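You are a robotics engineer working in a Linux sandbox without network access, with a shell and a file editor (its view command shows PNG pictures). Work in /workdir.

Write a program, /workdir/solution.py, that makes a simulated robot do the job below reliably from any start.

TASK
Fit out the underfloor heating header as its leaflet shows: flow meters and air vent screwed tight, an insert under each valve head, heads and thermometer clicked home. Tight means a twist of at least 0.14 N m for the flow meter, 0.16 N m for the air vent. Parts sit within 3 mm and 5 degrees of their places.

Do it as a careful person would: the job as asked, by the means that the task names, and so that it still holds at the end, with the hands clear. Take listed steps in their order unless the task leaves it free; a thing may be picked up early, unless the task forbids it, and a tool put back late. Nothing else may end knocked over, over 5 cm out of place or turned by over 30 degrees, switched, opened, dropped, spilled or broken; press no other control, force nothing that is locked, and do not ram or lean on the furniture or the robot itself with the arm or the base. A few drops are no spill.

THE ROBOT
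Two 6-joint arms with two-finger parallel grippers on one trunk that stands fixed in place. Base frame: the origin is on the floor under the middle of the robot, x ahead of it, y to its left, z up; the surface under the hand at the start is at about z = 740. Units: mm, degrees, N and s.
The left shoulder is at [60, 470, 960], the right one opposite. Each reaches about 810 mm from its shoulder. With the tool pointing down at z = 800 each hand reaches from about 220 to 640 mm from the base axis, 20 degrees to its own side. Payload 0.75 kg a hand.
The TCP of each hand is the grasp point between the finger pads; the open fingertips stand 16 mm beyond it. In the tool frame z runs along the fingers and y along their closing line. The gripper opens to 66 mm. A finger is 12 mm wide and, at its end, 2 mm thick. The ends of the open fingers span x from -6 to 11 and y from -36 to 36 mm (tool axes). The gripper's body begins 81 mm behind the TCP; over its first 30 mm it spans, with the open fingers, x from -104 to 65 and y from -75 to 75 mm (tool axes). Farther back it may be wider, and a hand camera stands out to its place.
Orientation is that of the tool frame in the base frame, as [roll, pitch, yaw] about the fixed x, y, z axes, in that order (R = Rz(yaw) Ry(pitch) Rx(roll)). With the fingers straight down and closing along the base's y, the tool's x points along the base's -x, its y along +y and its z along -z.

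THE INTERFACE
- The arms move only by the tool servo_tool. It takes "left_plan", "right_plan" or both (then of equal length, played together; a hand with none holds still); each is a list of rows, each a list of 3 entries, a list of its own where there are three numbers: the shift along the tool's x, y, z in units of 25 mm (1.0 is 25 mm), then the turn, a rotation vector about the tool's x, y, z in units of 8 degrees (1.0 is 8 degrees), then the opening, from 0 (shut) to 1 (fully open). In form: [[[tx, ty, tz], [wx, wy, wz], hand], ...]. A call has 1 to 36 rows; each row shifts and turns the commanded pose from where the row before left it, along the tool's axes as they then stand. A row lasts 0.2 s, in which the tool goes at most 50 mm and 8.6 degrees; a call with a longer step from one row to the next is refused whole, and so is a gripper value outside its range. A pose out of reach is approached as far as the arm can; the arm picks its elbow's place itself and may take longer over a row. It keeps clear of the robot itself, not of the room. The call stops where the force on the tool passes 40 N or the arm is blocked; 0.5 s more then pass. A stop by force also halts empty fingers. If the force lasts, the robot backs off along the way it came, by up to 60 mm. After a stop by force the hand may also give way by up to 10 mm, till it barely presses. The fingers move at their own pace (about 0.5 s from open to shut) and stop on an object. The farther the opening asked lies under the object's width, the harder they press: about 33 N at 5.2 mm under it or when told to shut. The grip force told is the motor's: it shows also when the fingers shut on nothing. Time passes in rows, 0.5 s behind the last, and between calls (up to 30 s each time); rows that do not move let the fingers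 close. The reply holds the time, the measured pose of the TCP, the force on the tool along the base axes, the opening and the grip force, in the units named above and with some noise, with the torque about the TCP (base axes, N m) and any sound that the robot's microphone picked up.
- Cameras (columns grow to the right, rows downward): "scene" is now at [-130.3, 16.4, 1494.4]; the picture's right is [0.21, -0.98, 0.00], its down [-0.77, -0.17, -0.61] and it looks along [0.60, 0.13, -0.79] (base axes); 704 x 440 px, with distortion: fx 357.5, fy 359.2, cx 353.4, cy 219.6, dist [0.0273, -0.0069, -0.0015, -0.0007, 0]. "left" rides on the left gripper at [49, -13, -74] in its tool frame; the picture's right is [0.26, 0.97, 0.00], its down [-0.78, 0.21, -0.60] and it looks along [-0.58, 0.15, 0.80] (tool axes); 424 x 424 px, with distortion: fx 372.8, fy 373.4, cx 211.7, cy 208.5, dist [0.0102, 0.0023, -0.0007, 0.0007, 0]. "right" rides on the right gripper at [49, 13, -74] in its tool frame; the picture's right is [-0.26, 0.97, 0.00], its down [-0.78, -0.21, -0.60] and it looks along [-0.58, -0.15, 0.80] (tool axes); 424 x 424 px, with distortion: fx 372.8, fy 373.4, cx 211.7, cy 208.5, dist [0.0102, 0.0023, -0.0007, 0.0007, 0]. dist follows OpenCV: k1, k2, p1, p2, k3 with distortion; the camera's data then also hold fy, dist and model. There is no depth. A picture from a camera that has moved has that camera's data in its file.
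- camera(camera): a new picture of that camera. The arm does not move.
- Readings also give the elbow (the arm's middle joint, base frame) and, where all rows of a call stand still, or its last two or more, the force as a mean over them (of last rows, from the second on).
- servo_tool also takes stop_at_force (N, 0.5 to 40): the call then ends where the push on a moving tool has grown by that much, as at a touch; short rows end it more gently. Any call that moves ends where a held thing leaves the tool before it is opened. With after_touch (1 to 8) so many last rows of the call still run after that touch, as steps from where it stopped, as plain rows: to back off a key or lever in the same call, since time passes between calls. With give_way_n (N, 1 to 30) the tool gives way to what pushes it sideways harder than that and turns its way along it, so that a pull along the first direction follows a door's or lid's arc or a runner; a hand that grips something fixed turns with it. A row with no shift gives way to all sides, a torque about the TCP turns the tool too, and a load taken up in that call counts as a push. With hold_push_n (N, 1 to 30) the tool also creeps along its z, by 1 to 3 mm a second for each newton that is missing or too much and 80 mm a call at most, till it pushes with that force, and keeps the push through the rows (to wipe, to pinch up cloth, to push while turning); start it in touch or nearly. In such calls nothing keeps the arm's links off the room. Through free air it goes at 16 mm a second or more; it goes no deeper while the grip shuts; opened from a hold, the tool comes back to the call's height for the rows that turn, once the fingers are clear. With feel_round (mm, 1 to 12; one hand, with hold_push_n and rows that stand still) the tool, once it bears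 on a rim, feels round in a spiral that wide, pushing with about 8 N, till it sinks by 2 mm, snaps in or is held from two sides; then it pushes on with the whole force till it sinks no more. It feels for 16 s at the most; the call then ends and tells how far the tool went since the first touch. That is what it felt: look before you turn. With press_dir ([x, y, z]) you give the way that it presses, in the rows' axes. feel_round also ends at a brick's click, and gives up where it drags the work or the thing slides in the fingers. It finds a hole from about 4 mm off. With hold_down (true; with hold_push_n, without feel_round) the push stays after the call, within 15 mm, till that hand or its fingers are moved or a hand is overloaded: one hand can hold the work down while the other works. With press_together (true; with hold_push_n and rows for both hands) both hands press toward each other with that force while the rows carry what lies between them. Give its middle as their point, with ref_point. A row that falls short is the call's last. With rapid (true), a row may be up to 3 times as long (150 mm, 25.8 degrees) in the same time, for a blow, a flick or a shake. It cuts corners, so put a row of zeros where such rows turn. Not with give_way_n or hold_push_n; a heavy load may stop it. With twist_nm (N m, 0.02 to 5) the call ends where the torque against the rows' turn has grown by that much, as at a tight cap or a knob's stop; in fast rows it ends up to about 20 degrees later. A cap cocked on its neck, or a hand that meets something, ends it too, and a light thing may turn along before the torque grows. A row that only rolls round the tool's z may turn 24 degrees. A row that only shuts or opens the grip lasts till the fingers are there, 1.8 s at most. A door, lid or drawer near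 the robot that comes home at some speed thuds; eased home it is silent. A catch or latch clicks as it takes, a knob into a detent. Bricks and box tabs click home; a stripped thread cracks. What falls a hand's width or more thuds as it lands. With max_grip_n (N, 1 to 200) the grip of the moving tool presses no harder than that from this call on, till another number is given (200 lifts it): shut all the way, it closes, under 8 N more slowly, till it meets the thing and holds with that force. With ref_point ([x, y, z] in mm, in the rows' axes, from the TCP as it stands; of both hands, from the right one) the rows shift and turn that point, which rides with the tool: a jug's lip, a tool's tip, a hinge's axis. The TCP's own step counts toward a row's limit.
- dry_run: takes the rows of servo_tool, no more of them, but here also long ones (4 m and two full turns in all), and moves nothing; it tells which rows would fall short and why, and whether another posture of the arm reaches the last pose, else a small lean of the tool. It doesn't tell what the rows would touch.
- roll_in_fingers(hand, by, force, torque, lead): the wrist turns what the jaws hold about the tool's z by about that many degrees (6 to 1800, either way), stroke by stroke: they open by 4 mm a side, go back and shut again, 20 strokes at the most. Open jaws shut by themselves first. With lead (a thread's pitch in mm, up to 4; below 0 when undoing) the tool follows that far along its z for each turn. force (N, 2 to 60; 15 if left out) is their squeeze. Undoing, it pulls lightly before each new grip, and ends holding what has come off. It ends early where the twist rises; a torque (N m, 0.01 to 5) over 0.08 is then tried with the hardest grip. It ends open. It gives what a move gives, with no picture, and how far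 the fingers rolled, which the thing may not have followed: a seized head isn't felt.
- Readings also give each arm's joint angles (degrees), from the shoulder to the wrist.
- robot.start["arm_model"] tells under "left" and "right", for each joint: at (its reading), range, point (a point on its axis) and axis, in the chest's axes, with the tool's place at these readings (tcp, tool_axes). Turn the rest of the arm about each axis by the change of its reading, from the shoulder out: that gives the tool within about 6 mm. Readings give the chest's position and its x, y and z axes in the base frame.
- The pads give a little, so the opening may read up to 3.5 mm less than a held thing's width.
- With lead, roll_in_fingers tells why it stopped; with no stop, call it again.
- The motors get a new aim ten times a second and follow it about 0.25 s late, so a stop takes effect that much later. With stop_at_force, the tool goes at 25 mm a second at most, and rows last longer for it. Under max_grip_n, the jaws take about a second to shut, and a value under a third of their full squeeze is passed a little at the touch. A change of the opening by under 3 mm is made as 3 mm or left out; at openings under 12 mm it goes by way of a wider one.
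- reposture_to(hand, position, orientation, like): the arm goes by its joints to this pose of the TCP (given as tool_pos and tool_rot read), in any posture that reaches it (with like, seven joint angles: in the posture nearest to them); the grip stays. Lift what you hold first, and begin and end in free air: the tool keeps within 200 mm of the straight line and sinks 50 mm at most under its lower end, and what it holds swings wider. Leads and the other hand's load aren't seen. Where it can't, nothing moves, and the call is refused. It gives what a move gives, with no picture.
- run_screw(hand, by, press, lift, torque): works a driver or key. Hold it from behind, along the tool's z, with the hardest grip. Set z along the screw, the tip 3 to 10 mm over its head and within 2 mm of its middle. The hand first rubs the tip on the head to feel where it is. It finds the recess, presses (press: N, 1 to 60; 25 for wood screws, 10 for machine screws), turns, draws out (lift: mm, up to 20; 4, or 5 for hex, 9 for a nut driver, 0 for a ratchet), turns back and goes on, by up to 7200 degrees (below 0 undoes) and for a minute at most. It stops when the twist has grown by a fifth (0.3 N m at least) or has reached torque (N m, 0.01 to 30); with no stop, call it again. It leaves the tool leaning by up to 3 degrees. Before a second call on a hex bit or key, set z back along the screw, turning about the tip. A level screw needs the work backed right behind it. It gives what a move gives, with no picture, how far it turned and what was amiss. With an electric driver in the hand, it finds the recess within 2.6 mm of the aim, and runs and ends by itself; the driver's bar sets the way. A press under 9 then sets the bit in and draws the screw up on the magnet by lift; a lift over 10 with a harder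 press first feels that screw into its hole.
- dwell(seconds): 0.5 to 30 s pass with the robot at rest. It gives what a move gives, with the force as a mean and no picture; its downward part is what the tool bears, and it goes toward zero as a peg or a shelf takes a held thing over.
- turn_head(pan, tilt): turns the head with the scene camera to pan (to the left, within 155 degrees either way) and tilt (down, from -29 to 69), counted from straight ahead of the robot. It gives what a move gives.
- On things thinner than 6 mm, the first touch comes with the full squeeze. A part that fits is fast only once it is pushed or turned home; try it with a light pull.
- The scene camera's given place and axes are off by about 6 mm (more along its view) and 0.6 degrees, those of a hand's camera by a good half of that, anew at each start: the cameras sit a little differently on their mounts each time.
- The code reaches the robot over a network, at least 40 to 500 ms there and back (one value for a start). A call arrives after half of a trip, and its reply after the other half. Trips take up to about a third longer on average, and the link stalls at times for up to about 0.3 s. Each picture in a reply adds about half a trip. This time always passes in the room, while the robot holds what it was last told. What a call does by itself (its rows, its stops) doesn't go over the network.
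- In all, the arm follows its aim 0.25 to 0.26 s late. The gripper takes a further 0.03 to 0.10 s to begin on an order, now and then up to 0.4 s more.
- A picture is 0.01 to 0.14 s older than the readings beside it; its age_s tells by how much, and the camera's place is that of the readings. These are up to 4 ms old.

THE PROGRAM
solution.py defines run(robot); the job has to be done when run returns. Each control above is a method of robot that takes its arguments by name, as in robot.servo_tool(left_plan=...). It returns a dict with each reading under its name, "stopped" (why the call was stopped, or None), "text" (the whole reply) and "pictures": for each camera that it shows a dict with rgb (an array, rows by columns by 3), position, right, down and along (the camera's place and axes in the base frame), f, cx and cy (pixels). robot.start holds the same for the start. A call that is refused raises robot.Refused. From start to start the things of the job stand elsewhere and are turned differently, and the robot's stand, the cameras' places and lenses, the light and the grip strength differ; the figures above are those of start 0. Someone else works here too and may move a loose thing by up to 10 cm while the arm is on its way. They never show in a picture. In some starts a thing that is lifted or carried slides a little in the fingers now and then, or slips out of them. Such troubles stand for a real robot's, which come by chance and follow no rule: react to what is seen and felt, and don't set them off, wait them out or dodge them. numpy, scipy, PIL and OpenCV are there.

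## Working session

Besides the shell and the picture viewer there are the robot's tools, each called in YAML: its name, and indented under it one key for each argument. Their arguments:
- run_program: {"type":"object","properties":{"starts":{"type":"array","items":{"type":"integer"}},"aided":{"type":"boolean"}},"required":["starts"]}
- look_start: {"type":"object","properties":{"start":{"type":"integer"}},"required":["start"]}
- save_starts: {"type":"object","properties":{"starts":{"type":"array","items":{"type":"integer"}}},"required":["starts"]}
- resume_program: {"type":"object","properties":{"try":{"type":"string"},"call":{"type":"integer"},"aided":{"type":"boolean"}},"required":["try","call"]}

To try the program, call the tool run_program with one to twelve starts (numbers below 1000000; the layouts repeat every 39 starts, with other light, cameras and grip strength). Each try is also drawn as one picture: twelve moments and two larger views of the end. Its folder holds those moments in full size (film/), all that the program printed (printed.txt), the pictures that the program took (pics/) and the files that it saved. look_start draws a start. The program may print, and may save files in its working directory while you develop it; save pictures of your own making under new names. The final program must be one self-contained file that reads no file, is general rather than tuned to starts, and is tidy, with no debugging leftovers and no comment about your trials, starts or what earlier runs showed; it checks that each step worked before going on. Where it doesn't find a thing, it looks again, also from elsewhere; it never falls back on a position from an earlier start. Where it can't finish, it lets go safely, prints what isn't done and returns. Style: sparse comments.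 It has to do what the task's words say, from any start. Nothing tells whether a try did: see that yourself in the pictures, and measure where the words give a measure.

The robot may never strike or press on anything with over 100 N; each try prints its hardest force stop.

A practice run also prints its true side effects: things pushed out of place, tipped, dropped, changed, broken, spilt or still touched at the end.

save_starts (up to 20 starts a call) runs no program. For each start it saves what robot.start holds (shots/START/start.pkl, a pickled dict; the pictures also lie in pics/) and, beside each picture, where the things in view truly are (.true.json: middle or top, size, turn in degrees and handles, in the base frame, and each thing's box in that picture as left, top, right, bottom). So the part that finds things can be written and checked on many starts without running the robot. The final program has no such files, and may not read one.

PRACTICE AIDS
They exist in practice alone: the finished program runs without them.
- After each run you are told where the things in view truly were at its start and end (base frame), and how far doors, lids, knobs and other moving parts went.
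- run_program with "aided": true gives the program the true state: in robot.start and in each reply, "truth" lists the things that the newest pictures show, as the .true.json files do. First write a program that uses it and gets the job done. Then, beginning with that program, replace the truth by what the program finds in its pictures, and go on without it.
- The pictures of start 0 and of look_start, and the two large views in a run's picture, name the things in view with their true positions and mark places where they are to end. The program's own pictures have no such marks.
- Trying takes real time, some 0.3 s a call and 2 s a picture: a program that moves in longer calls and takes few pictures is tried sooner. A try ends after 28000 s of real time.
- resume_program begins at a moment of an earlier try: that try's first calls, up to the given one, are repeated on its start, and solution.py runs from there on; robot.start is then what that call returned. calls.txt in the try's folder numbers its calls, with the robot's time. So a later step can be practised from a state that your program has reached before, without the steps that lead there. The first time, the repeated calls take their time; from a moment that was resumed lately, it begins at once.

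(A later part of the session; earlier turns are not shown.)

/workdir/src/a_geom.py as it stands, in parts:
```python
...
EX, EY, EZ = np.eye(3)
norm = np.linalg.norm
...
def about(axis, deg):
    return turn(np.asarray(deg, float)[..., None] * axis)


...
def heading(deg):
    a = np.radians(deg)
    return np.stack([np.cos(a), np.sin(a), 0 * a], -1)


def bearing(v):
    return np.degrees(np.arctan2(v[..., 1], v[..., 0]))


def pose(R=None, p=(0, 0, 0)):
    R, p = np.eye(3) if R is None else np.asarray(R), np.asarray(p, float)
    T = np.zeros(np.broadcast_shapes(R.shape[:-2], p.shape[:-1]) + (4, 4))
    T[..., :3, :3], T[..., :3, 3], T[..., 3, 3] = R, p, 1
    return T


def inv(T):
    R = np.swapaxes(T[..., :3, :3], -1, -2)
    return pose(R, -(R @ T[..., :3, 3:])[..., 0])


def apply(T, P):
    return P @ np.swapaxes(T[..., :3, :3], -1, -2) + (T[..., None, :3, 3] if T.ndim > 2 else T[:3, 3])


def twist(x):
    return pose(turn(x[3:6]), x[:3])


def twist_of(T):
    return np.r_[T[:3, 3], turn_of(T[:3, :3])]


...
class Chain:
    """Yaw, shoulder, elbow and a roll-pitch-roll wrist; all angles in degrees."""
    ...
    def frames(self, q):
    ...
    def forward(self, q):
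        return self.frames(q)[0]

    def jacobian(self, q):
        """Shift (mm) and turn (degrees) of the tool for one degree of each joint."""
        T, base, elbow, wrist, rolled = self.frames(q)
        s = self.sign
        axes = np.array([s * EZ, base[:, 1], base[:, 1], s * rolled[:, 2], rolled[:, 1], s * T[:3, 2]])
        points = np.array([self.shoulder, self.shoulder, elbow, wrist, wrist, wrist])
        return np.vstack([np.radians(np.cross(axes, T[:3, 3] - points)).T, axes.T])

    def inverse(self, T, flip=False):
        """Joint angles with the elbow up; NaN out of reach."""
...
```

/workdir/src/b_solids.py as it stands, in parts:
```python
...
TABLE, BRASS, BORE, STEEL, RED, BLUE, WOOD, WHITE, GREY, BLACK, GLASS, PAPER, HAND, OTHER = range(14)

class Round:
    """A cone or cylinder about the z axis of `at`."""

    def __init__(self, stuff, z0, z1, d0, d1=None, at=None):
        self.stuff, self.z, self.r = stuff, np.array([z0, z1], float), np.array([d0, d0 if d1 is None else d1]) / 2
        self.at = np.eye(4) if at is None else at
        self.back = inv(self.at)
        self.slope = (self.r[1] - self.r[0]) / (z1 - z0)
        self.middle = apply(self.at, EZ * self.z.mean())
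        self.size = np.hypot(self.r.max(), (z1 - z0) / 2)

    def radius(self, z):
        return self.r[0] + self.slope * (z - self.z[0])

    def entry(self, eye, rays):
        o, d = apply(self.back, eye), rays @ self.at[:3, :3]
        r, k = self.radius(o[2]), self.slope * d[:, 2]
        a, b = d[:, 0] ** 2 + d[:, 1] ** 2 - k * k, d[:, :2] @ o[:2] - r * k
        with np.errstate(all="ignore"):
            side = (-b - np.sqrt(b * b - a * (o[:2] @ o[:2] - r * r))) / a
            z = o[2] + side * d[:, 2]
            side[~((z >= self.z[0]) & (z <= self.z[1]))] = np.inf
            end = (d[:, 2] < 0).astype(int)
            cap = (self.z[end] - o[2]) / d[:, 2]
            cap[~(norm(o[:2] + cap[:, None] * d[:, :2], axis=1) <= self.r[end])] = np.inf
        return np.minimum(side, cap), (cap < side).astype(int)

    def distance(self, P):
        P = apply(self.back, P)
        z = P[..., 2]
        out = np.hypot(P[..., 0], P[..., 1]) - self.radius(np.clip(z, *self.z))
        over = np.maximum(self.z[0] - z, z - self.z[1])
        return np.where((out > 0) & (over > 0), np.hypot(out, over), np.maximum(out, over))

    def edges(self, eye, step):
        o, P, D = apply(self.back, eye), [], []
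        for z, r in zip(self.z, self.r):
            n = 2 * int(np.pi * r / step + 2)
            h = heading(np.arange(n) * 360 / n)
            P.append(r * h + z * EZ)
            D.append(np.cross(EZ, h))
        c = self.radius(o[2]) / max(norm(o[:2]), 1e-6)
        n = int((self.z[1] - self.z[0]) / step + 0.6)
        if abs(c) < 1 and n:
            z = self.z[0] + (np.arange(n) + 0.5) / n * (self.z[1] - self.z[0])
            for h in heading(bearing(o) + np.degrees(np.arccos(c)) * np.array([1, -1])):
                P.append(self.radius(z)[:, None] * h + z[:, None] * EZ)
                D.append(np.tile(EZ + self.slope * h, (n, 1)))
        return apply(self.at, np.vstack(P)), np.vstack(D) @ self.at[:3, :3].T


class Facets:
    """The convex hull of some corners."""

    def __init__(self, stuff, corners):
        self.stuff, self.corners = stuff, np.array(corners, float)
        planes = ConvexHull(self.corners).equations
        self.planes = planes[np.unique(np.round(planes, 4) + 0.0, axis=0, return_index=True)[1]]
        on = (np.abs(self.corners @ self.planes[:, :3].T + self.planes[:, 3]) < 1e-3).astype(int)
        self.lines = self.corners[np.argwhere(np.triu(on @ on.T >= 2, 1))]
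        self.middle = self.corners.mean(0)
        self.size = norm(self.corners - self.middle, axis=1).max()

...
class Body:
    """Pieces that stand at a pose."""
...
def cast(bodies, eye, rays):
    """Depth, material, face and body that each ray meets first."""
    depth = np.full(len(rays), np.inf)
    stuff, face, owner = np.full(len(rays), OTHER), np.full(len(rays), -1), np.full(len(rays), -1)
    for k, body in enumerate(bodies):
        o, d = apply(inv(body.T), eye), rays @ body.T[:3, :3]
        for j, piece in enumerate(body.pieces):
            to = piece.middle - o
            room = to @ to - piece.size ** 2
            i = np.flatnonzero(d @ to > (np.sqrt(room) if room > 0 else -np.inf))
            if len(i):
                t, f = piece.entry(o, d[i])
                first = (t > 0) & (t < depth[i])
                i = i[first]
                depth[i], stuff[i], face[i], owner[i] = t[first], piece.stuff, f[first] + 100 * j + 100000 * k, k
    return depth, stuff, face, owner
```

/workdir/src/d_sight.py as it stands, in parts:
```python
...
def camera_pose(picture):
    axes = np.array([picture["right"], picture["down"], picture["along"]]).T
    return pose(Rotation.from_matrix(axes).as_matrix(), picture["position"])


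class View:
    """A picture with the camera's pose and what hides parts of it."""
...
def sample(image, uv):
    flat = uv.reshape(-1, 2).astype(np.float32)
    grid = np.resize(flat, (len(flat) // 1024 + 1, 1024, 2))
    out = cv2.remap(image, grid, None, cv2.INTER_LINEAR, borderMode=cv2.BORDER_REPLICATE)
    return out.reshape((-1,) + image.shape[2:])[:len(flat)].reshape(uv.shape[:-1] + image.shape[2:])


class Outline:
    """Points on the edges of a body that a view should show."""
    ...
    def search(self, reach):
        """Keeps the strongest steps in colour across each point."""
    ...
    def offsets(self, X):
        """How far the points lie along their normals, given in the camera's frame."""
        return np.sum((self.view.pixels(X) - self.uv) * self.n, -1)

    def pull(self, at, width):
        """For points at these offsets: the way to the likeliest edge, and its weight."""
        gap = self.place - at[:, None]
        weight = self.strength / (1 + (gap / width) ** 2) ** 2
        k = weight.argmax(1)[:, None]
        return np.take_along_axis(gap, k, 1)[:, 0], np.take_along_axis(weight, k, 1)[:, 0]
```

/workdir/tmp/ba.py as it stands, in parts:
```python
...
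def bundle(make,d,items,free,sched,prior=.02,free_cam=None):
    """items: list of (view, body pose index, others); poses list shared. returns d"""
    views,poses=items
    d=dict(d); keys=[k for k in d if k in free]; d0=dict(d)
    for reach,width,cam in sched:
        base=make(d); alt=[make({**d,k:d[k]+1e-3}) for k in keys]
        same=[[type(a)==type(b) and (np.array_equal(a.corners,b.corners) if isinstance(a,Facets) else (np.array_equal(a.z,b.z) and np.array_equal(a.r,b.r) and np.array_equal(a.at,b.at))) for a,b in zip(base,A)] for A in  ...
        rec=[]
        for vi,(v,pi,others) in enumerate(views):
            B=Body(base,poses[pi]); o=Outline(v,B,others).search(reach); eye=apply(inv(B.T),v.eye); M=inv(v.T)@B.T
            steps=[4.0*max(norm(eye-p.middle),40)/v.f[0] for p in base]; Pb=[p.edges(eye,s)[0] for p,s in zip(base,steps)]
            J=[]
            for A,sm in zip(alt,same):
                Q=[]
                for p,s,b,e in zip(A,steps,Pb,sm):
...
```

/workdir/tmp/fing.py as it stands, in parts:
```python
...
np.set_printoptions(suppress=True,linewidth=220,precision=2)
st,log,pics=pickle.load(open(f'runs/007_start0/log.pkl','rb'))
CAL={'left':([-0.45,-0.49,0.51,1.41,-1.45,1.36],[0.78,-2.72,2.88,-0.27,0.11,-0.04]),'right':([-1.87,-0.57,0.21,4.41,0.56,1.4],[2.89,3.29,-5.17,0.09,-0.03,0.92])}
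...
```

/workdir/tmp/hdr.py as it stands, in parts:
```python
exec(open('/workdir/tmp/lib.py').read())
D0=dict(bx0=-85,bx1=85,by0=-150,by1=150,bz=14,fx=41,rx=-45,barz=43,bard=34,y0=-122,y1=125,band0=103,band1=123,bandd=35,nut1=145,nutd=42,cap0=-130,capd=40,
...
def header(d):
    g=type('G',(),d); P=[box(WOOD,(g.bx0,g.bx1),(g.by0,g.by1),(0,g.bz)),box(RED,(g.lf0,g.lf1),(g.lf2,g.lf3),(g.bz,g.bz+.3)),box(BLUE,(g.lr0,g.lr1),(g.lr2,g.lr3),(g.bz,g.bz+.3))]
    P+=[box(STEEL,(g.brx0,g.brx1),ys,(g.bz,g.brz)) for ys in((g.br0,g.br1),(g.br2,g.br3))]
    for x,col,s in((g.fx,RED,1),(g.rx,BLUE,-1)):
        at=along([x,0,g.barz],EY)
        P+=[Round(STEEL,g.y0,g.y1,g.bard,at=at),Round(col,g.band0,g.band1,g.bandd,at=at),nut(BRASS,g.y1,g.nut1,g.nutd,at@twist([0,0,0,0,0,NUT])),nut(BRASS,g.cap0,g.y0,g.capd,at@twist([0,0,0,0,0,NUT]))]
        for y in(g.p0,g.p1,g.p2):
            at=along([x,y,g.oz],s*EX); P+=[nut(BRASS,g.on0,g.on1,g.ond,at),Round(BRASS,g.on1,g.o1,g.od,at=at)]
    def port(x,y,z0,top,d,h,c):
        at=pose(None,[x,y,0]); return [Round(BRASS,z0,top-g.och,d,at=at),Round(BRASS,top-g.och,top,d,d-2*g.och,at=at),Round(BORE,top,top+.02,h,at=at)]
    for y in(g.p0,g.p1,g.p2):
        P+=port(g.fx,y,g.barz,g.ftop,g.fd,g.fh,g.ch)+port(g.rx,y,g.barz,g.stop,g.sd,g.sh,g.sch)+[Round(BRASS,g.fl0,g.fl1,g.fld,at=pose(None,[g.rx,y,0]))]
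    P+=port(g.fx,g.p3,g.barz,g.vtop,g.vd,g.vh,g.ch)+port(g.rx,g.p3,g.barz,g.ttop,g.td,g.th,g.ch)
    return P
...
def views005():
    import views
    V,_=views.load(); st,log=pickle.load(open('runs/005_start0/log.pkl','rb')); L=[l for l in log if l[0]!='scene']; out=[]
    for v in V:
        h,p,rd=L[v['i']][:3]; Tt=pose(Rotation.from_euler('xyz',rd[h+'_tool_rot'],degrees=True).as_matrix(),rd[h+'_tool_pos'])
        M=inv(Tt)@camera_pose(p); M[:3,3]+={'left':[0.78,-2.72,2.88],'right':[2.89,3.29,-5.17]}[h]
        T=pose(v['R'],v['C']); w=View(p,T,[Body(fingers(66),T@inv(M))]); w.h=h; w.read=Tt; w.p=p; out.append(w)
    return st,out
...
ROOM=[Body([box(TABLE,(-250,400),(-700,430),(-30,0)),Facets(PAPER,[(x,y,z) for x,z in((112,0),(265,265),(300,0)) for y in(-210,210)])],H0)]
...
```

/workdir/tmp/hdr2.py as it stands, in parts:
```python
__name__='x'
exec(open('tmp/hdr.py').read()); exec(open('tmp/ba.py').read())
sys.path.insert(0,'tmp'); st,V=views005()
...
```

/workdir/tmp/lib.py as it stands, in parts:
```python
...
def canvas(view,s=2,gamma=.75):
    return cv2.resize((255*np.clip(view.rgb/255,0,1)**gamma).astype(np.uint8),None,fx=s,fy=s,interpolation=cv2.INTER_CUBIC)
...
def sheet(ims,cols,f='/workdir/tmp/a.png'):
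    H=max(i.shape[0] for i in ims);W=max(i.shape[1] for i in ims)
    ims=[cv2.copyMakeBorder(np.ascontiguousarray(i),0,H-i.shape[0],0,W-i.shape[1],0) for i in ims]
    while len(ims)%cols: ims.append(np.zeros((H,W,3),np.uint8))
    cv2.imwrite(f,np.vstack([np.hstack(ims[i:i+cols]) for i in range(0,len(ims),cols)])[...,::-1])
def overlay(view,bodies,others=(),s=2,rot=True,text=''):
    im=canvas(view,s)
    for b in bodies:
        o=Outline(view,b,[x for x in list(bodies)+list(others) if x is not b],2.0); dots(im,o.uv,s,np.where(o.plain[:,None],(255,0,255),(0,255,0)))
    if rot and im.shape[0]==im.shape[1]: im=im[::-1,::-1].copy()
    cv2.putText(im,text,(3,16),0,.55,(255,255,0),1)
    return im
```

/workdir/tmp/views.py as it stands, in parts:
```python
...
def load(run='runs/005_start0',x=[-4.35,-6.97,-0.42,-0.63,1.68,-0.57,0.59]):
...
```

View /workdir/tmp/a.png

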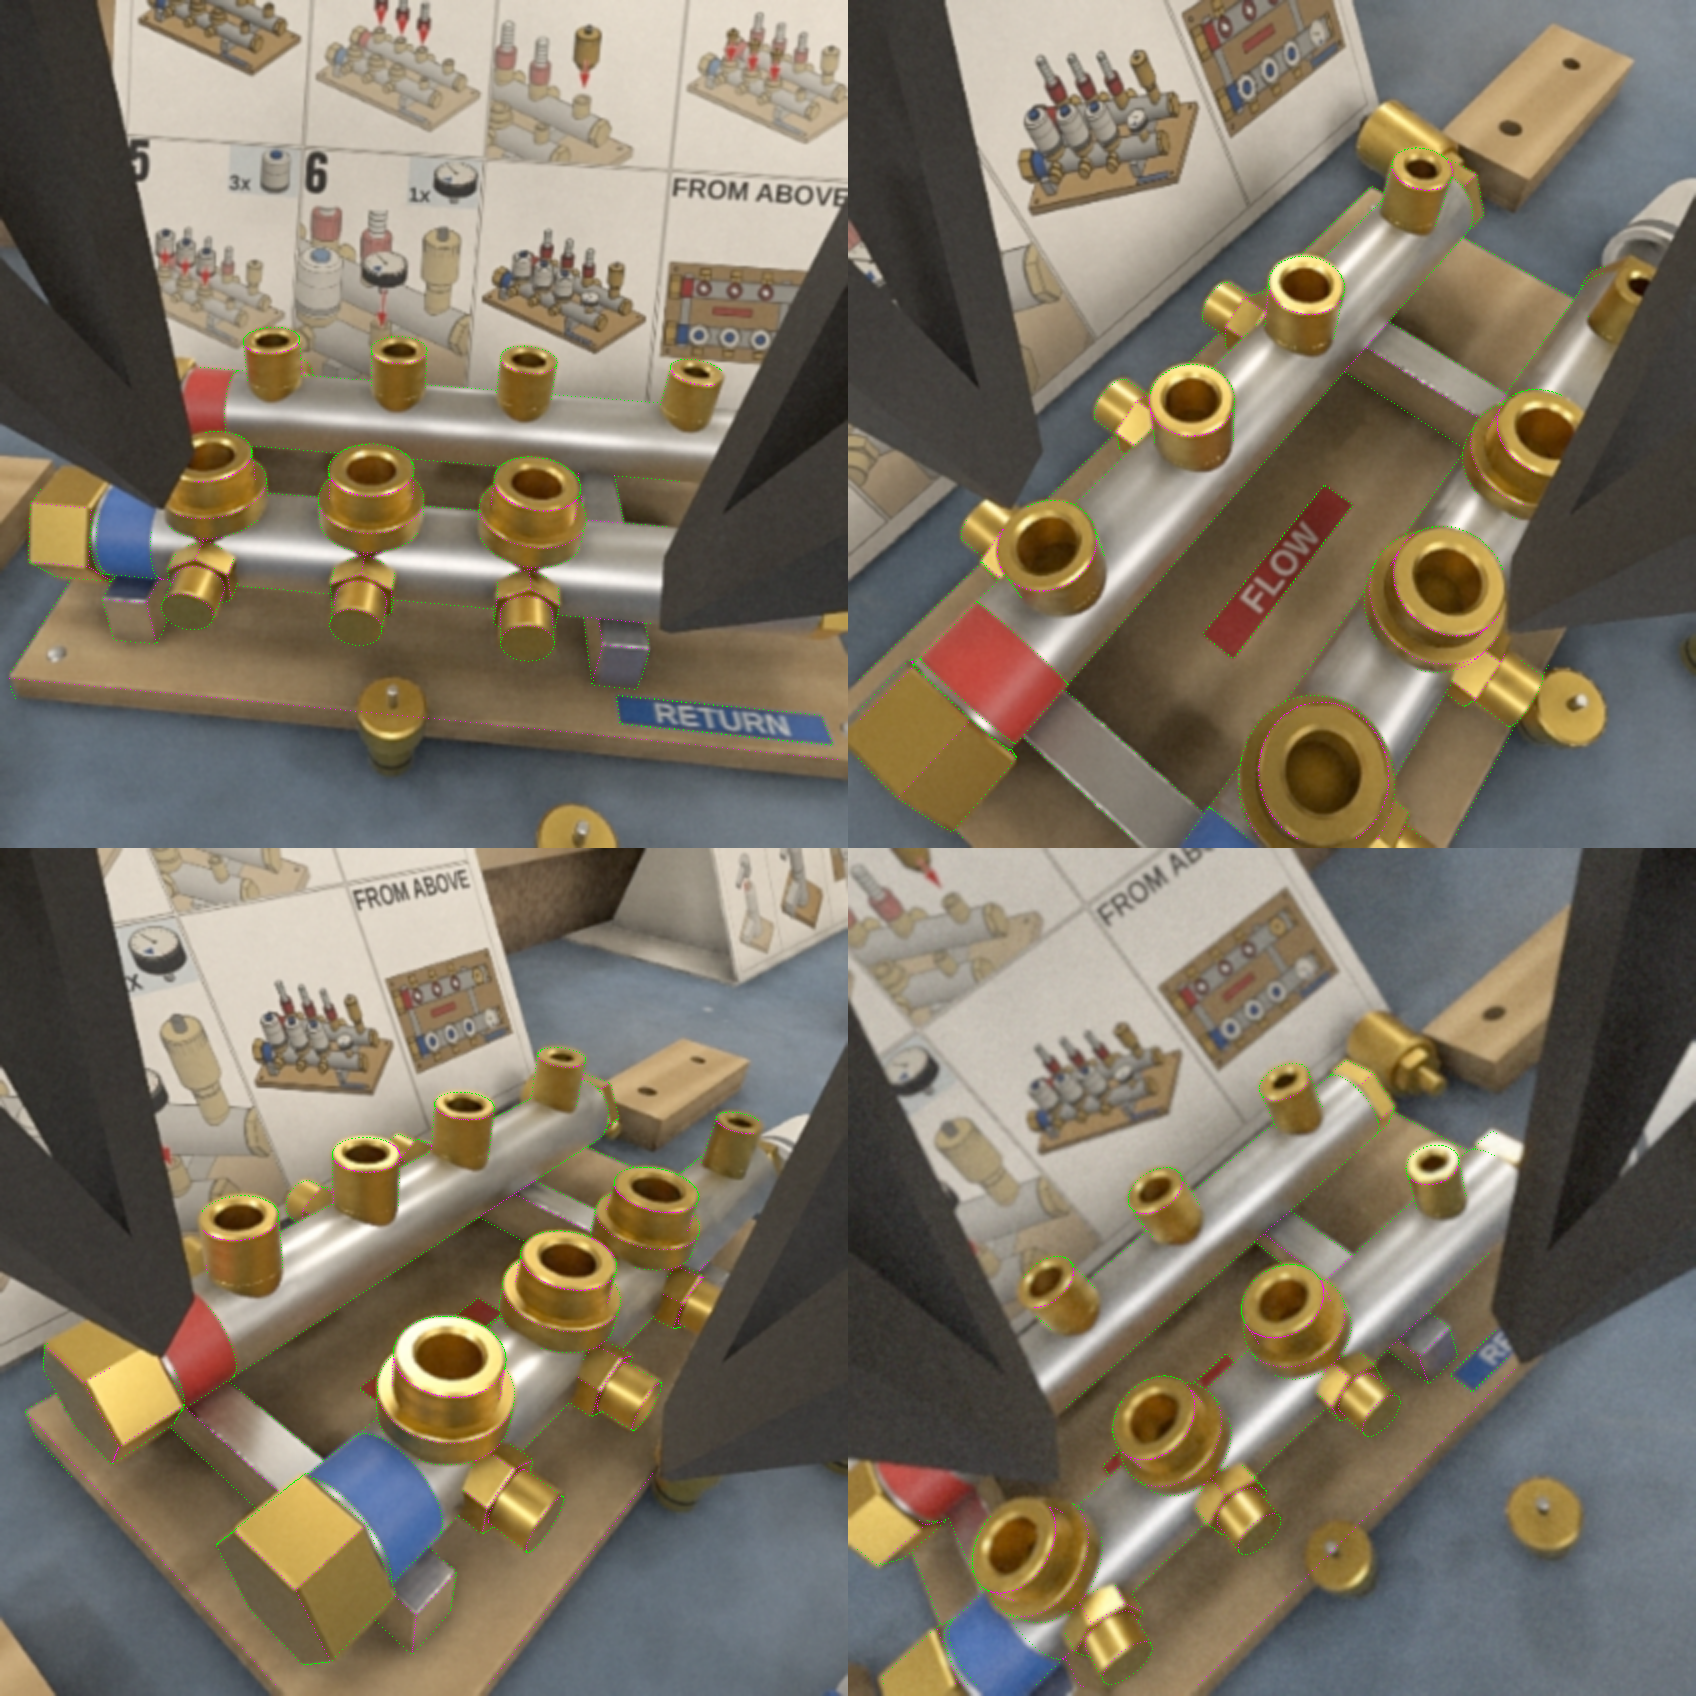

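```bash
cd /workdir && python3 - <<'EOF'
import re
s=open('src/b_solids.py').read()
old=s[s.index('class Round:'):s.index('class Facets:')]
new='''class Round:
    """A cone or cylinder about the z axis of `at`; `bore` is (diameter, chamfer, material) of a hole in its top."""

    def __init__(self, stuff, z0, z1, d0, d1=None, at=None, bore=None):
        self.z, self.r = np.array([z0, z1], float), np.array([d0, d0 if d1 is None else d1]) / 2
        self.stuff = np.array([stuff, stuff, stuff, bore[2] if bore else stuff])
        self.at = np.eye(4) if at is None else at
        self.back = inv(self.at)
        self.slope = (self.r[1] - self.r[0]) / (z1 - z0)
        self.middle = apply(self.at, EZ * self.z.mean())
        self.size = np.hypot(self.r.max(), (z1 - z0) / 2)
        self.mouth = [(z1, bore[0] / 2 + bore[1]), (z1 - bore[1], bore[0] / 2)] if bore else []

    def radius(self, z):
        return self.r[0] + self.slope * (z - self.z[0])

    def entry(self, eye, rays):
        o, d = apply(self.back, eye), rays @ self.at[:3, :3]

        def disc(z, r):
            t = (z - o[2]) / d[:, 2]
            return t, norm(o[:2] + t[:, None] * d[:, :2], axis=1) <= r

        r, k = self.radius(o[2]), self.slope * d[:, 2]
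        a, b = d[:, 0] ** 2 + d[:, 1] ** 2 - k * k, d[:, :2] @ o[:2] - r * k
        with np.errstate(all="ignore"):
            side = (-b - np.sqrt(b * b - a * (o[:2] @ o[:2] - r * r))) / a
            z = o[2] + side * d[:, 2]
            end = (d[:, 2] < 0).astype(int)
            cap, on = disc(self.z[end], self.r[end])
            depth, face = np.where(on, cap, np.where((z >= self.z[0]) & (z <= self.z[1]), side, np.inf)), on.astype(int)
            if self.mouth:
                on &= (end == 1) & disc(*self.mouth[0])[1]
                deep, through = disc(*self.mouth[1])
                depth[on], face[on] = deep[on], 2 + through[on]
        return depth, face

    def distance(self, P):
        P = apply(self.back, P)
        z = P[..., 2]
        out = np.hypot(P[..., 0], P[..., 1]) - self.radius(np.clip(z, *self.z))
        over = np.maximum(self.z[0] - z, z - self.z[1])
        return np.where((out > 0) & (over > 0), np.hypot(out, over), np.maximum(out, over))

    def edges(self, eye, step):
        o, P, D = apply(self.back, eye), [], []
        for z, r in [*zip(self.z, self.r), *self.mouth]:
            n = 2 * int(np.pi * r / step + 2)
            h = heading(np.arange(n) * 360 / n)
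            P.append(r * h + z * EZ)
            D.append(np.cross(EZ, h))
        c = self.radius(o[2]) / max(norm(o[:2]), 1e-6)
        n = int((self.z[1] - self.z[0]) / step + 0.6)
        if abs(c) < 1 and n:
            z = self.z[0] + (np.arange(n) + 0.5) / n * (self.z[1] - self.z[0])
            for h in heading(bearing(o) + np.degrees(np.arccos(c)) * np.array([1, -1])):
                P.append(self.radius(z)[:, None] * h + z[:, None] * EZ)
                D.append(np.tile(EZ + self.slope * h, (n, 1)))
        return apply(self.at, np.vstack(P)), np.vstack(D) @ self.at[:3, :3].T


'''
s=s.replace(old,new)
s=s.replace("self.stuff, self.corners = stuff, np.array(corners, float)","self.corners = np.array(corners, float)")
s=s.replace("        on = (np.abs(self.corners @","        self.stuff = np.full(len(self.planes), stuff)\n        on = (np.abs(self.corners @")
s=s.replace("t[first], piece.stuff, f[first]","t[first], piece.stuff[f[first]], f[first]")
open('src/b_solids.py','w').write(s)
s=open('tmp/ba.py').read()
s=s.replace("np.array_equal(a.at,b.at)","np.array_equal(a.at,b.at) and a.mouth==b.mouth")
open('tmp/ba.py','w').write(s)
s=open('tmp/hdr.py').read()
s=s.replace("[Round(BRASS,z0,top-g.och,d,at=at),Round(BRASS,top-g.och,top,d,d-2*g.och,at=at),Round(BORE,top,top+.02,h,at=at)]","[Round(BRASS,z0,top,d,at=at,bore=(h,c,BORE))]")
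s=s.replace("g.vd,g.vh,g.ch","g.vd,g.vh,g.vch").replace("g.td,g.th,g.ch","g.td,g.th,g.tch")
open('tmp/hdr.py','w').write(s)
EOF
cat > tmp/hdr3.py <<'EOF'
__name__='x'
exec(open('tmp/hdr.py').read()); exec(open('tmp/ba.py').read())
sys.path.insert(0,'tmp'); st,V=views005()
d,poses,Ts=pickle.load(open('tmp/hdr.pkl','rb'))
for v,T in zip(V,Ts):
    v.cover[0].T=T@inv(v.T)@v.cover[0].T; v.T=T
for k in 'bx0 bx1 fx rx brx0 brx1 lf0 lf1 lr0 lr1'.split(): d[k]+=3.05
poses[0]=poses[0]@pose(None,[-3.05,0,0]); d.update(fh=13,vh=9,sh=16,th=7.5,ch=1.2,vch=1.2,tch=1.2,sch=1.2,p0=85,p2=-25,p3=-95,bandd=34.6)
d=bundle(header,d,([(v,0,ROOM) for v in V],poses),set(d)-{'och','p0','p1','p2','p3','ftop','bx1','bandd'},[(5,3,10),(4,2,10),(3,1.5,3),(3,1.5,3)],prior=2)
print(twist_of(poses[0]))
pickle.dump((d,poses,[v.T for v in V]),open('tmp/hdr3.pkl','wb'))
B=Body(header(d),poses[0]); sheet([overlay(V[i],[B],ROOM,s=4)[400:1300,300:1200] for i in(2,7,13,30)],2)
# colours
for h in('left','right'):
    acc={}
    for v in V:
        if v.h!=h: continue
        uv=np.mgrid[2:424:4,2:424:4].reshape(2,-1).T.astype(float); _,m,f,_=v.cast([B]+ROOM,uv); m=m.reshape(106,106).astype(np.uint8)
        ok=(cv2.erode(m,np.ones((3,3)))==cv2.dilate(m,np.ones((3,3)))).ravel(); c=sample(v.rgb,uv)
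        for k in np.unique(m): acc.setdefault(k,[]).append(c[ok&(m.ravel()==k)])
    for k in sorted(acc):
        c=np.vstack(acc[k]); l=np.log(c+8); f=np.c_[l.mean(1),l[:,0]-l[:,1],l[:,1]-l[:,2]]
        print(h,k,len(c),np.median(c,0),np.median(f,0),(np.percentile(f,84,axis=0)-np.percentile(f,16,axis=0))/2)
EOF
time python3 tmp/hdr3.py
```

```text
score 0.398
score 0.358
score 0.31
score 0.311
bx0=-85.38, by0=-149.84, by1=149.83, bz=14.18, fx=41.92, rx=-41.99, barz=47.18, bard=33.92, y0=-121.75, y1=124.75, band0=104.01, band1=122.96, nut1=145.84, nutd=41.08, cap0=-131.70, capd=35.62, fd=23.53, fh=14.02, vtop=83.13, vd=21.47, vh=10.15, stop=83.03, sd=27.89, sh=16.42, fl0=62.70, fl1=71.30, fld=35.87, ttop=82.99, td=17.47, th=8.73, br0=105.09, br1=120.92, br2=-67.84, br3=-51.96, brx0=-65.79, brx1=65.88(?0.5), brz=35.73, on0=14.55, on1=23.88, ond=23.57, o1=35.93, od=16.93, oz=47.05, lf0=-2.48, lf1=10.47, lf2=-5.02, lf3=64.82, lr0=-80.44, lr1=-69.30, lr2=-129.87, lr3=-60.00, ch=0.04, sch=0.02, vch=0.06, tch=0.01
[511.23  68.38 739.59  -0.25  -0.38  -0.29]
left 0 44929 [76.29 84.18 89.78] [ 4.51 -0.09 -0.07] [0.21 0.08 0.09]
left 1 14588 [117.43  83.6   29.94] [4.3  0.28 0.9 ] [0.42 0.08 0.21]
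left 2 954 [65.23 32.78  0.94] [3.41 0.6  1.47] [0.14 0.1  0.2 ]
left 3 18201 [126.   118.37 105.83] [4.82 0.05 0.1 ] [0.39 0.04 0.06]
left 4 1138 [156.54  51.67  42.91] [4.39 1.05 0.15] [0.35 0.2  0.05]
left 5 1558 [ 56.9   86.21 142.34] [ 4.58 -0.37 -0.49] [0.16 0.1  0.06]
left 6 23189 [80.74 63.65 40.58] [4.21 0.21 0.38] [0.31 0.02 0.03]
left 11 47222 [165.18 153.3  136.73] [5.07 0.06 0.1 ] [0.33 0.04 0.07]
left 12 59934 [41.06 37.69 33.23] [3.81 0.06 0.09] [0.51 0.03 0.05]
left 13 5265 [113.94 103.54  82.25] [4.69 0.08 0.17] [0.52 0.09 0.13]
right 0 46065 [78.8  88.33 96.13] [ 4.56 -0.11 -0.09] [0.19 0.04 0.05]
right 1 9611 [110.34  78.6   28.01] [4.24 0.28 0.89] [0.36 0.08 0.21]
right 2 254 [68.01 33.12  1.17] [3.42 0.62 1.48] [0.14 0.05 0.25]
right 3 19689 [123.67 118.42 108.72] [4.83 0.03 0.06] [0.39 0.04 0.06]
right 4 140 [161.78  66.48  60.04] [4.54 0.79 0.09] [0.3  0.22 0.04]
right 5 1060 [ 72.18  92.01 129.1 ] [ 4.64 -0.19 -0.3 ] [0.37 0.23 0.24]
right 6 24117 [101.94  82.31  55.28] [4.45 0.2  0.36] [0.31 0.02 0.03]
right 11 48255 [176.04 167.93 154.68] [5.16 0.05 0.08] [0.26 0.03 0.05]
right 12 72407 [38.71 36.43 32.8 ] [3.78 0.05 0.08] [0.54 0.05 0.07]
right 13 11516 [99.09 91.46 71.13] [4.52 0.18 0.25] [0.32 0.17 0.12]
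real	0m19.683s
user	0m20.947s
sys	0m0.259s
```

View /workdir/tmp/a.png

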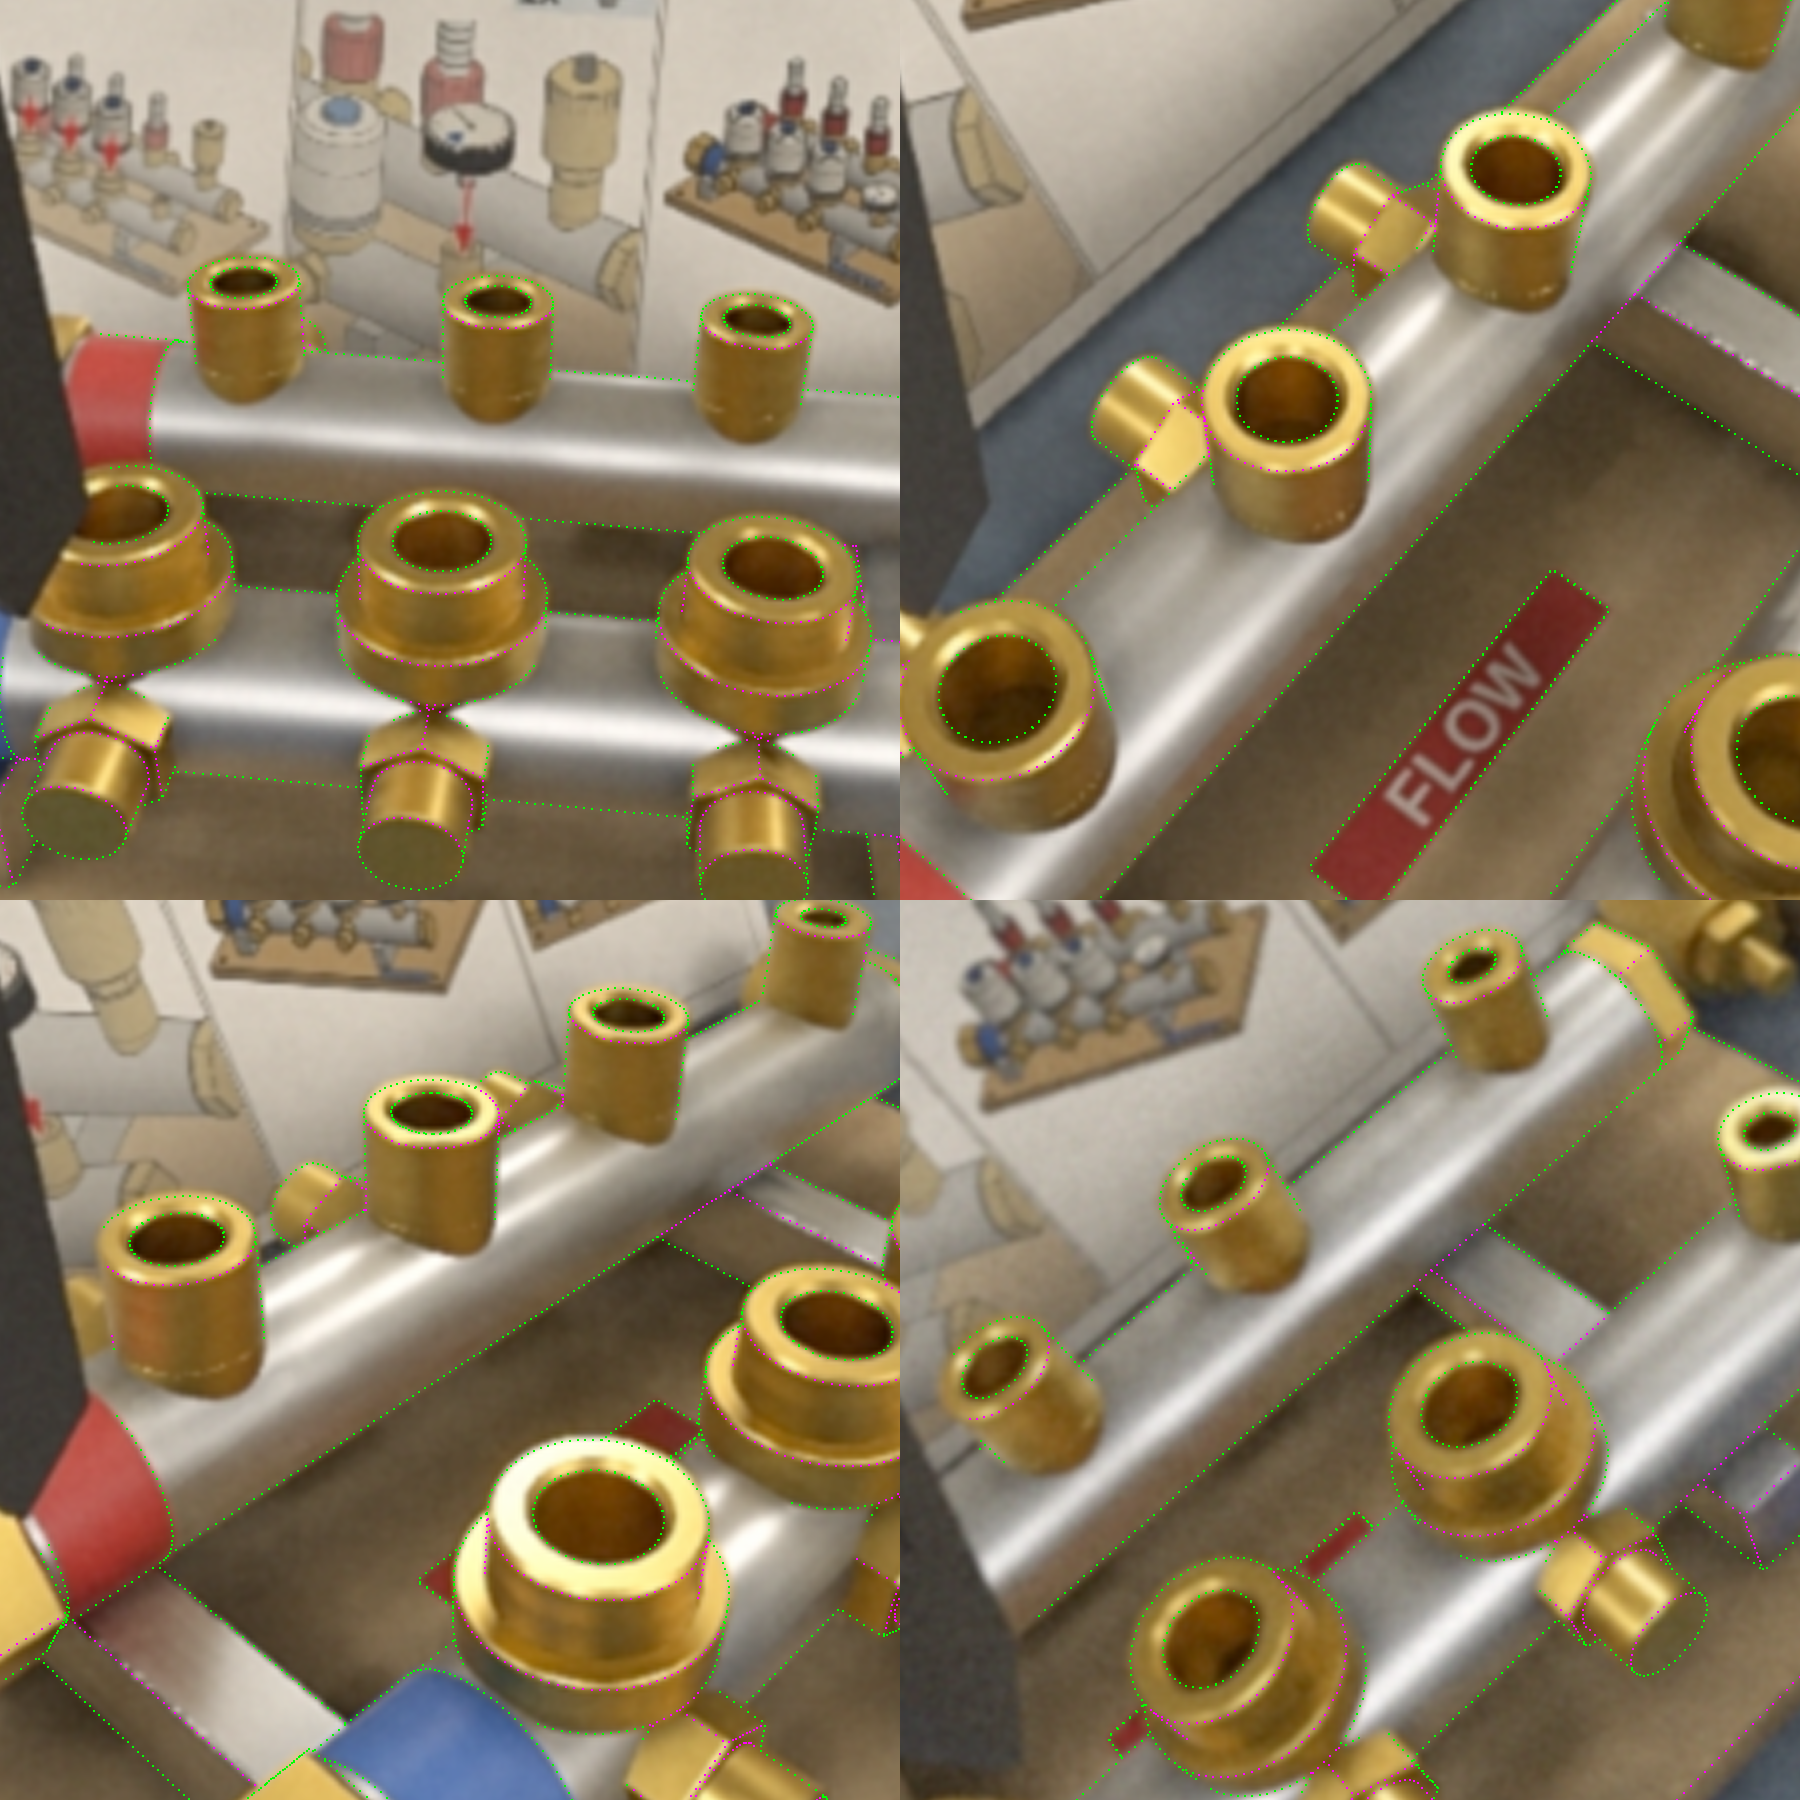

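```bash
cd /workdir && sed -i 's/np.array(\[stuff, stuff, stuff, bore\[2\] if bore else stuff\])/np.array([stuff, stuff, bore[2] if bore else stuff])/; s/deep\[on\], 2 + through\[on\]/deep[on], 1 + through[on]/' src/b_solids.py && python3 tmp/hdr3.py | head -6 && cat > tmp/err2.py <<'EOF'
__name__='x'
exec(open('tmp/hdr.py').read())
sys.path.insert(0,'tmp'); st,V=views005()
d,poses,Ts=pickle.load(open('tmp/hdr3.pkl','rb'))
ch={h:Chain(st['arm_model'][h],st['chest position']) for h in('left','right')}
_,log=pickle.load(open('runs/005_start0/log.pkl','rb')); cm={id(None):0}
for v,T in zip(V,Ts):
    v.obs=inv(poses[0])@T; v.q=ch[v.h].inverse(v.read); v.M=inv(v.read)@camera_pose(v.p)
    l=[l for l in log if l[0]==v.h and np.allclose(l[1]['position'],v.p['position'])][0]; v.qc=ch[v.h].inverse(pose(l[3][v.h][1],l[3][v.h][0]))
    J=ch[v.h].jacobian(v.q); Tq,base,el,wr,_=ch[v.h].frames(v.q); com=apply(Tq,np.array([-10,0,-120.]))
    sh=ch[v.h].shoulder; r=lambda p,o: (p-o)@base[:,0]
    v.g=np.array([0,(r(com,sh)*1+r((el+wr)/2,sh)*.8+r((el+sh)/2,sh)*.8)/800,(r(com,el)+r((el+wr)/2,el)*.8)/500,0,0,0]); v.g[3:]=-np.cross(J[3:,3:].T,com-wr)[:,2]/80
    B=Body(header(d),poses[0]); v.T=T; o=Outline(v,B,ROOM).search(3); gap,w=o.pull(0*o.uv[:,0],1.5); X=apply(inv(T)@B.T,o.P)
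    A=np.array([o.offsets(apply(twist(-e*1e-3),X))/1e-3 for e in np.eye(6)]).T; v.C=np.linalg.inv(A.T@(A*w[:,None])/6)
print('sd',np.median([np.sqrt(np.diag(v.C)) for v in V],0))
def res(x,v,use):
    P=x[4:].reshape(2,5,6)[int(v.h=='right')]*np.array(use)[:,None]
    T=ch[v.h].forward(v.q+P[0]+P[2]*v.g+P[3]*np.tanh((v.qc-v.q-[0,-.5,0,0,-.1,0])/.15)+P[4]*np.sin(np.radians(v.q-[50,20,70,0,60,0])))@v.M@twist(P[1])
    return twist_of(inv(T)@pose(about(EZ,x[3]),x[:3]+[512,70,740])@v.obs)
for use in([1,1,0,0,0],[1,1,1,0,0],[1,1,0,1,0],[1,1,0,0,1],[1,1,1,1,0],[1,1,1,1,1]):
    pr=np.r_[.01,.01,.3,.1,np.tile(np.r_[[1/2.5]*6,[1/4]*3,[1/.5]*3,[1/1]*6,[1/.3]*6,[1/2]*6],2)]
    for v in V: v.W=np.linalg.cholesky(np.linalg.inv(v.C+np.diag([.3,.3,.3,.08,.08,.08])**2)).T
    r=least_squares(lambda x:np.r_[np.concatenate([v.W@res(x,v,use) for v in V]),x*pr],np.zeros(64),loss='soft_l1'); x=r.x
    E=np.array([res(x,v,use) for v in V]); print(use,'cost',round(r.cost),'rms',E.std(0),'hdr',x[:4])
    print(np.hstack(x[4:].reshape(2,5,6))[np.array(use)>0])
EOF
python3 tmp/err2.py
```

```text
score 0.412
score 0.349
score 0.301
score 0.306
bx0=-85.42, by0=-149.84, by1=149.87, bz=14.21, fx=41.89, rx=-42.02, barz=47.21, bard=33.94, y0=-121.75, y1=124.76, band0=104.01, band1=122.97, nut1=145.86, nutd=41.08, cap0=-131.70, capd=35.63, fd=23.51, fh=14.10, vtop=83.17, vd=21.46, vh=10.15, stop=83.65, sd=28.14, sh=16.49, fl0=62.75, fl1=71.36, fld=35.86, ttop=83.02, td=17.48, th=8.72, br0=105.11, br1=120.95, br2=-67.83, br3=-51.95, brx0=-65.85, brx1=65.91(?0.5), brz=35.78, on0=14.57, on1=23.90, ond=23.57, o1=35.94, od=16.93, oz=47.10, lf0=-2.52, lf1=10.43, lf2=-5.02, lf3=64.84, lr0=-80.49, lr1=-69.34, lr2=-129.87, lr3=-59.99, ch=0.06, sch=0.65, vch=0.06, tch=0.01
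[511.29  68.36 739.52  -0.26  -0.39  -0.28]
sd [0.66 0.64 0.29 0.13 0.14 0.09]
[1, 1, 0, 0, 0] cost 39 rms [0.41 0.59 0.21 0.11 0.08 0.05] hdr [-2.56 -0.14 -2.1  -0.25]
[[-0.52 -0.24  0.47  1.5  -1.24  1.33 -1.75 -0.3   0.02  4.44  0.61  2.43]
 [-2.74 -2.2   0.43  0.1   0.27  0.17  0.68  0.36 -6.76 -0.02  0.21  0.25]]
[1, 1, 1, 0, 0] cost 35 rms [0.39 0.56 0.22 0.11 0.07 0.04] hdr [-3.16 -0.43 -0.98 -0.26]
[[-0.46 -0.4   0.47  1.5  -1.21  1.35 -1.73 -0.58  0.19  4.45  0.71  2.46]
 [-2.84 -1.79 -0.2   0.14  0.29  0.18  0.78  0.45 -7.01 -0.05  0.21  0.25]
 [ 0.    0.08  0.05 -0.17 -0.25  0.96  0.    0.11 -0.09  0.12 -0.08  0.13]]
[1, 1, 0, 1, 0] cost 38 rms [0.4  0.58 0.22 0.11 0.08 0.05] hdr [-2.67 -0.2  -1.93 -0.25]
[[-0.5  -0.26  0.48  1.49 -1.24  1.33 -1.75 -0.32  0.04  4.45  0.61  2.43]
 [-2.71 -2.22  0.4   0.1   0.27  0.17  0.72  0.42 -6.88 -0.02  0.21  0.25]
 [-0.01  0.01 -0.01 -0.02 -0.02 -0.02 -0.01  0.   -0.    0.01  0.    0.02]]
[1, 1, 0, 0, 1] cost 34 rms [0.37 0.57 0.22 0.11 0.07 0.04] hdr [-3.59 -0.46 -1.34 -0.27]
[[-0.43 -0.39  0.66  1.5  -1.3   1.38 -1.71 -0.52  0.23  4.45  0.63  2.48]
 [-2.92 -1.97  0.08  0.12  0.28  0.17  0.86  0.23 -6.83 -0.06  0.21  0.24]
 [ 0.06 -0.01 -0.09  0.12  0.04  0.01  0.06  0.05 -0.02 -0.1   0.08  0.06]]
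[1, 1, 1, 1, 0] cost 34 rms [0.38 0.55 0.21 0.1  0.08 0.04] hdr [-3.23 -0.38 -0.71 -0.27]
[[-0.45 -0.5   0.48  1.49 -1.21  1.36 -1.72 -0.55  0.26  4.45  0.72  2.46]
 [-2.8  -1.79 -0.23  0.14  0.29  0.17  0.85  0.59 -7.19 -0.04  0.2   0.24]
 [-0.    0.14  0.07 -0.16 -0.24  1.06 -0.    0.09 -0.19  0.08 -0.14  0.12]
 [-0.01 -0.01 -0.03 -0.01 -0.04 -0.01 -0.    0.   -0.    0.01 -0.01  0.02]]
[1, 1, 1, 1, 1] cost 31 rms [0.37 0.53 0.18 0.1  0.07 0.04] hdr [-3.91 -0.68 -0.6  -0.28]
[[-0.38 -0.36  0.71  1.48 -1.22  1.41 -1.7   0.31  0.73  4.46  0.61  2.49]
 [-2.92 -1.9  -0.05  0.15  0.29  0.18  0.95  0.38 -6.98 -0.05  0.19  0.24]
 [ 0.   -0.11 -0.05 -0.26 -0.2   0.77  0.   -0.95 -0.46 -0.09  0.06 -0.2 ]
 [-0.01 -0.01 -0.03 -0.01 -0.04 -0.   -0.01  0.01 -0.01  0.01 -0.    0.01]
 [ 0.08  0.12 -0.11 -0.1  -0.06  0.01  0.12  0.58 -0.13 -0.12  0.07  0.08]]
```

```bash
cd /workdir && cat > tmp/fing2.py <<'EOF'
exec(open('tmp/lib.py').read())
st,log,pics=pickle.load(open(f'runs/007_start0/log.pkl','rb'))
ims=[]
for h,k in(('left',-5),('left',-4),('left',-2),('right',-5),('right',-3),('right',-1)):
    c,p,r=[x for x in pics if x[0]==h][k]; v=View(p,np.eye(4)); im=canvas(v,1.5,.5)[::-1,::-1].copy(); cv2.putText(im,f'{h} {r[h+"_grip_width"]}',(3,16),0,.6,(255,255,0)); ims.append(im)
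sheet(ims,3)
EOF
python3 tmp/fing2.py
```

```text
(no output)
```

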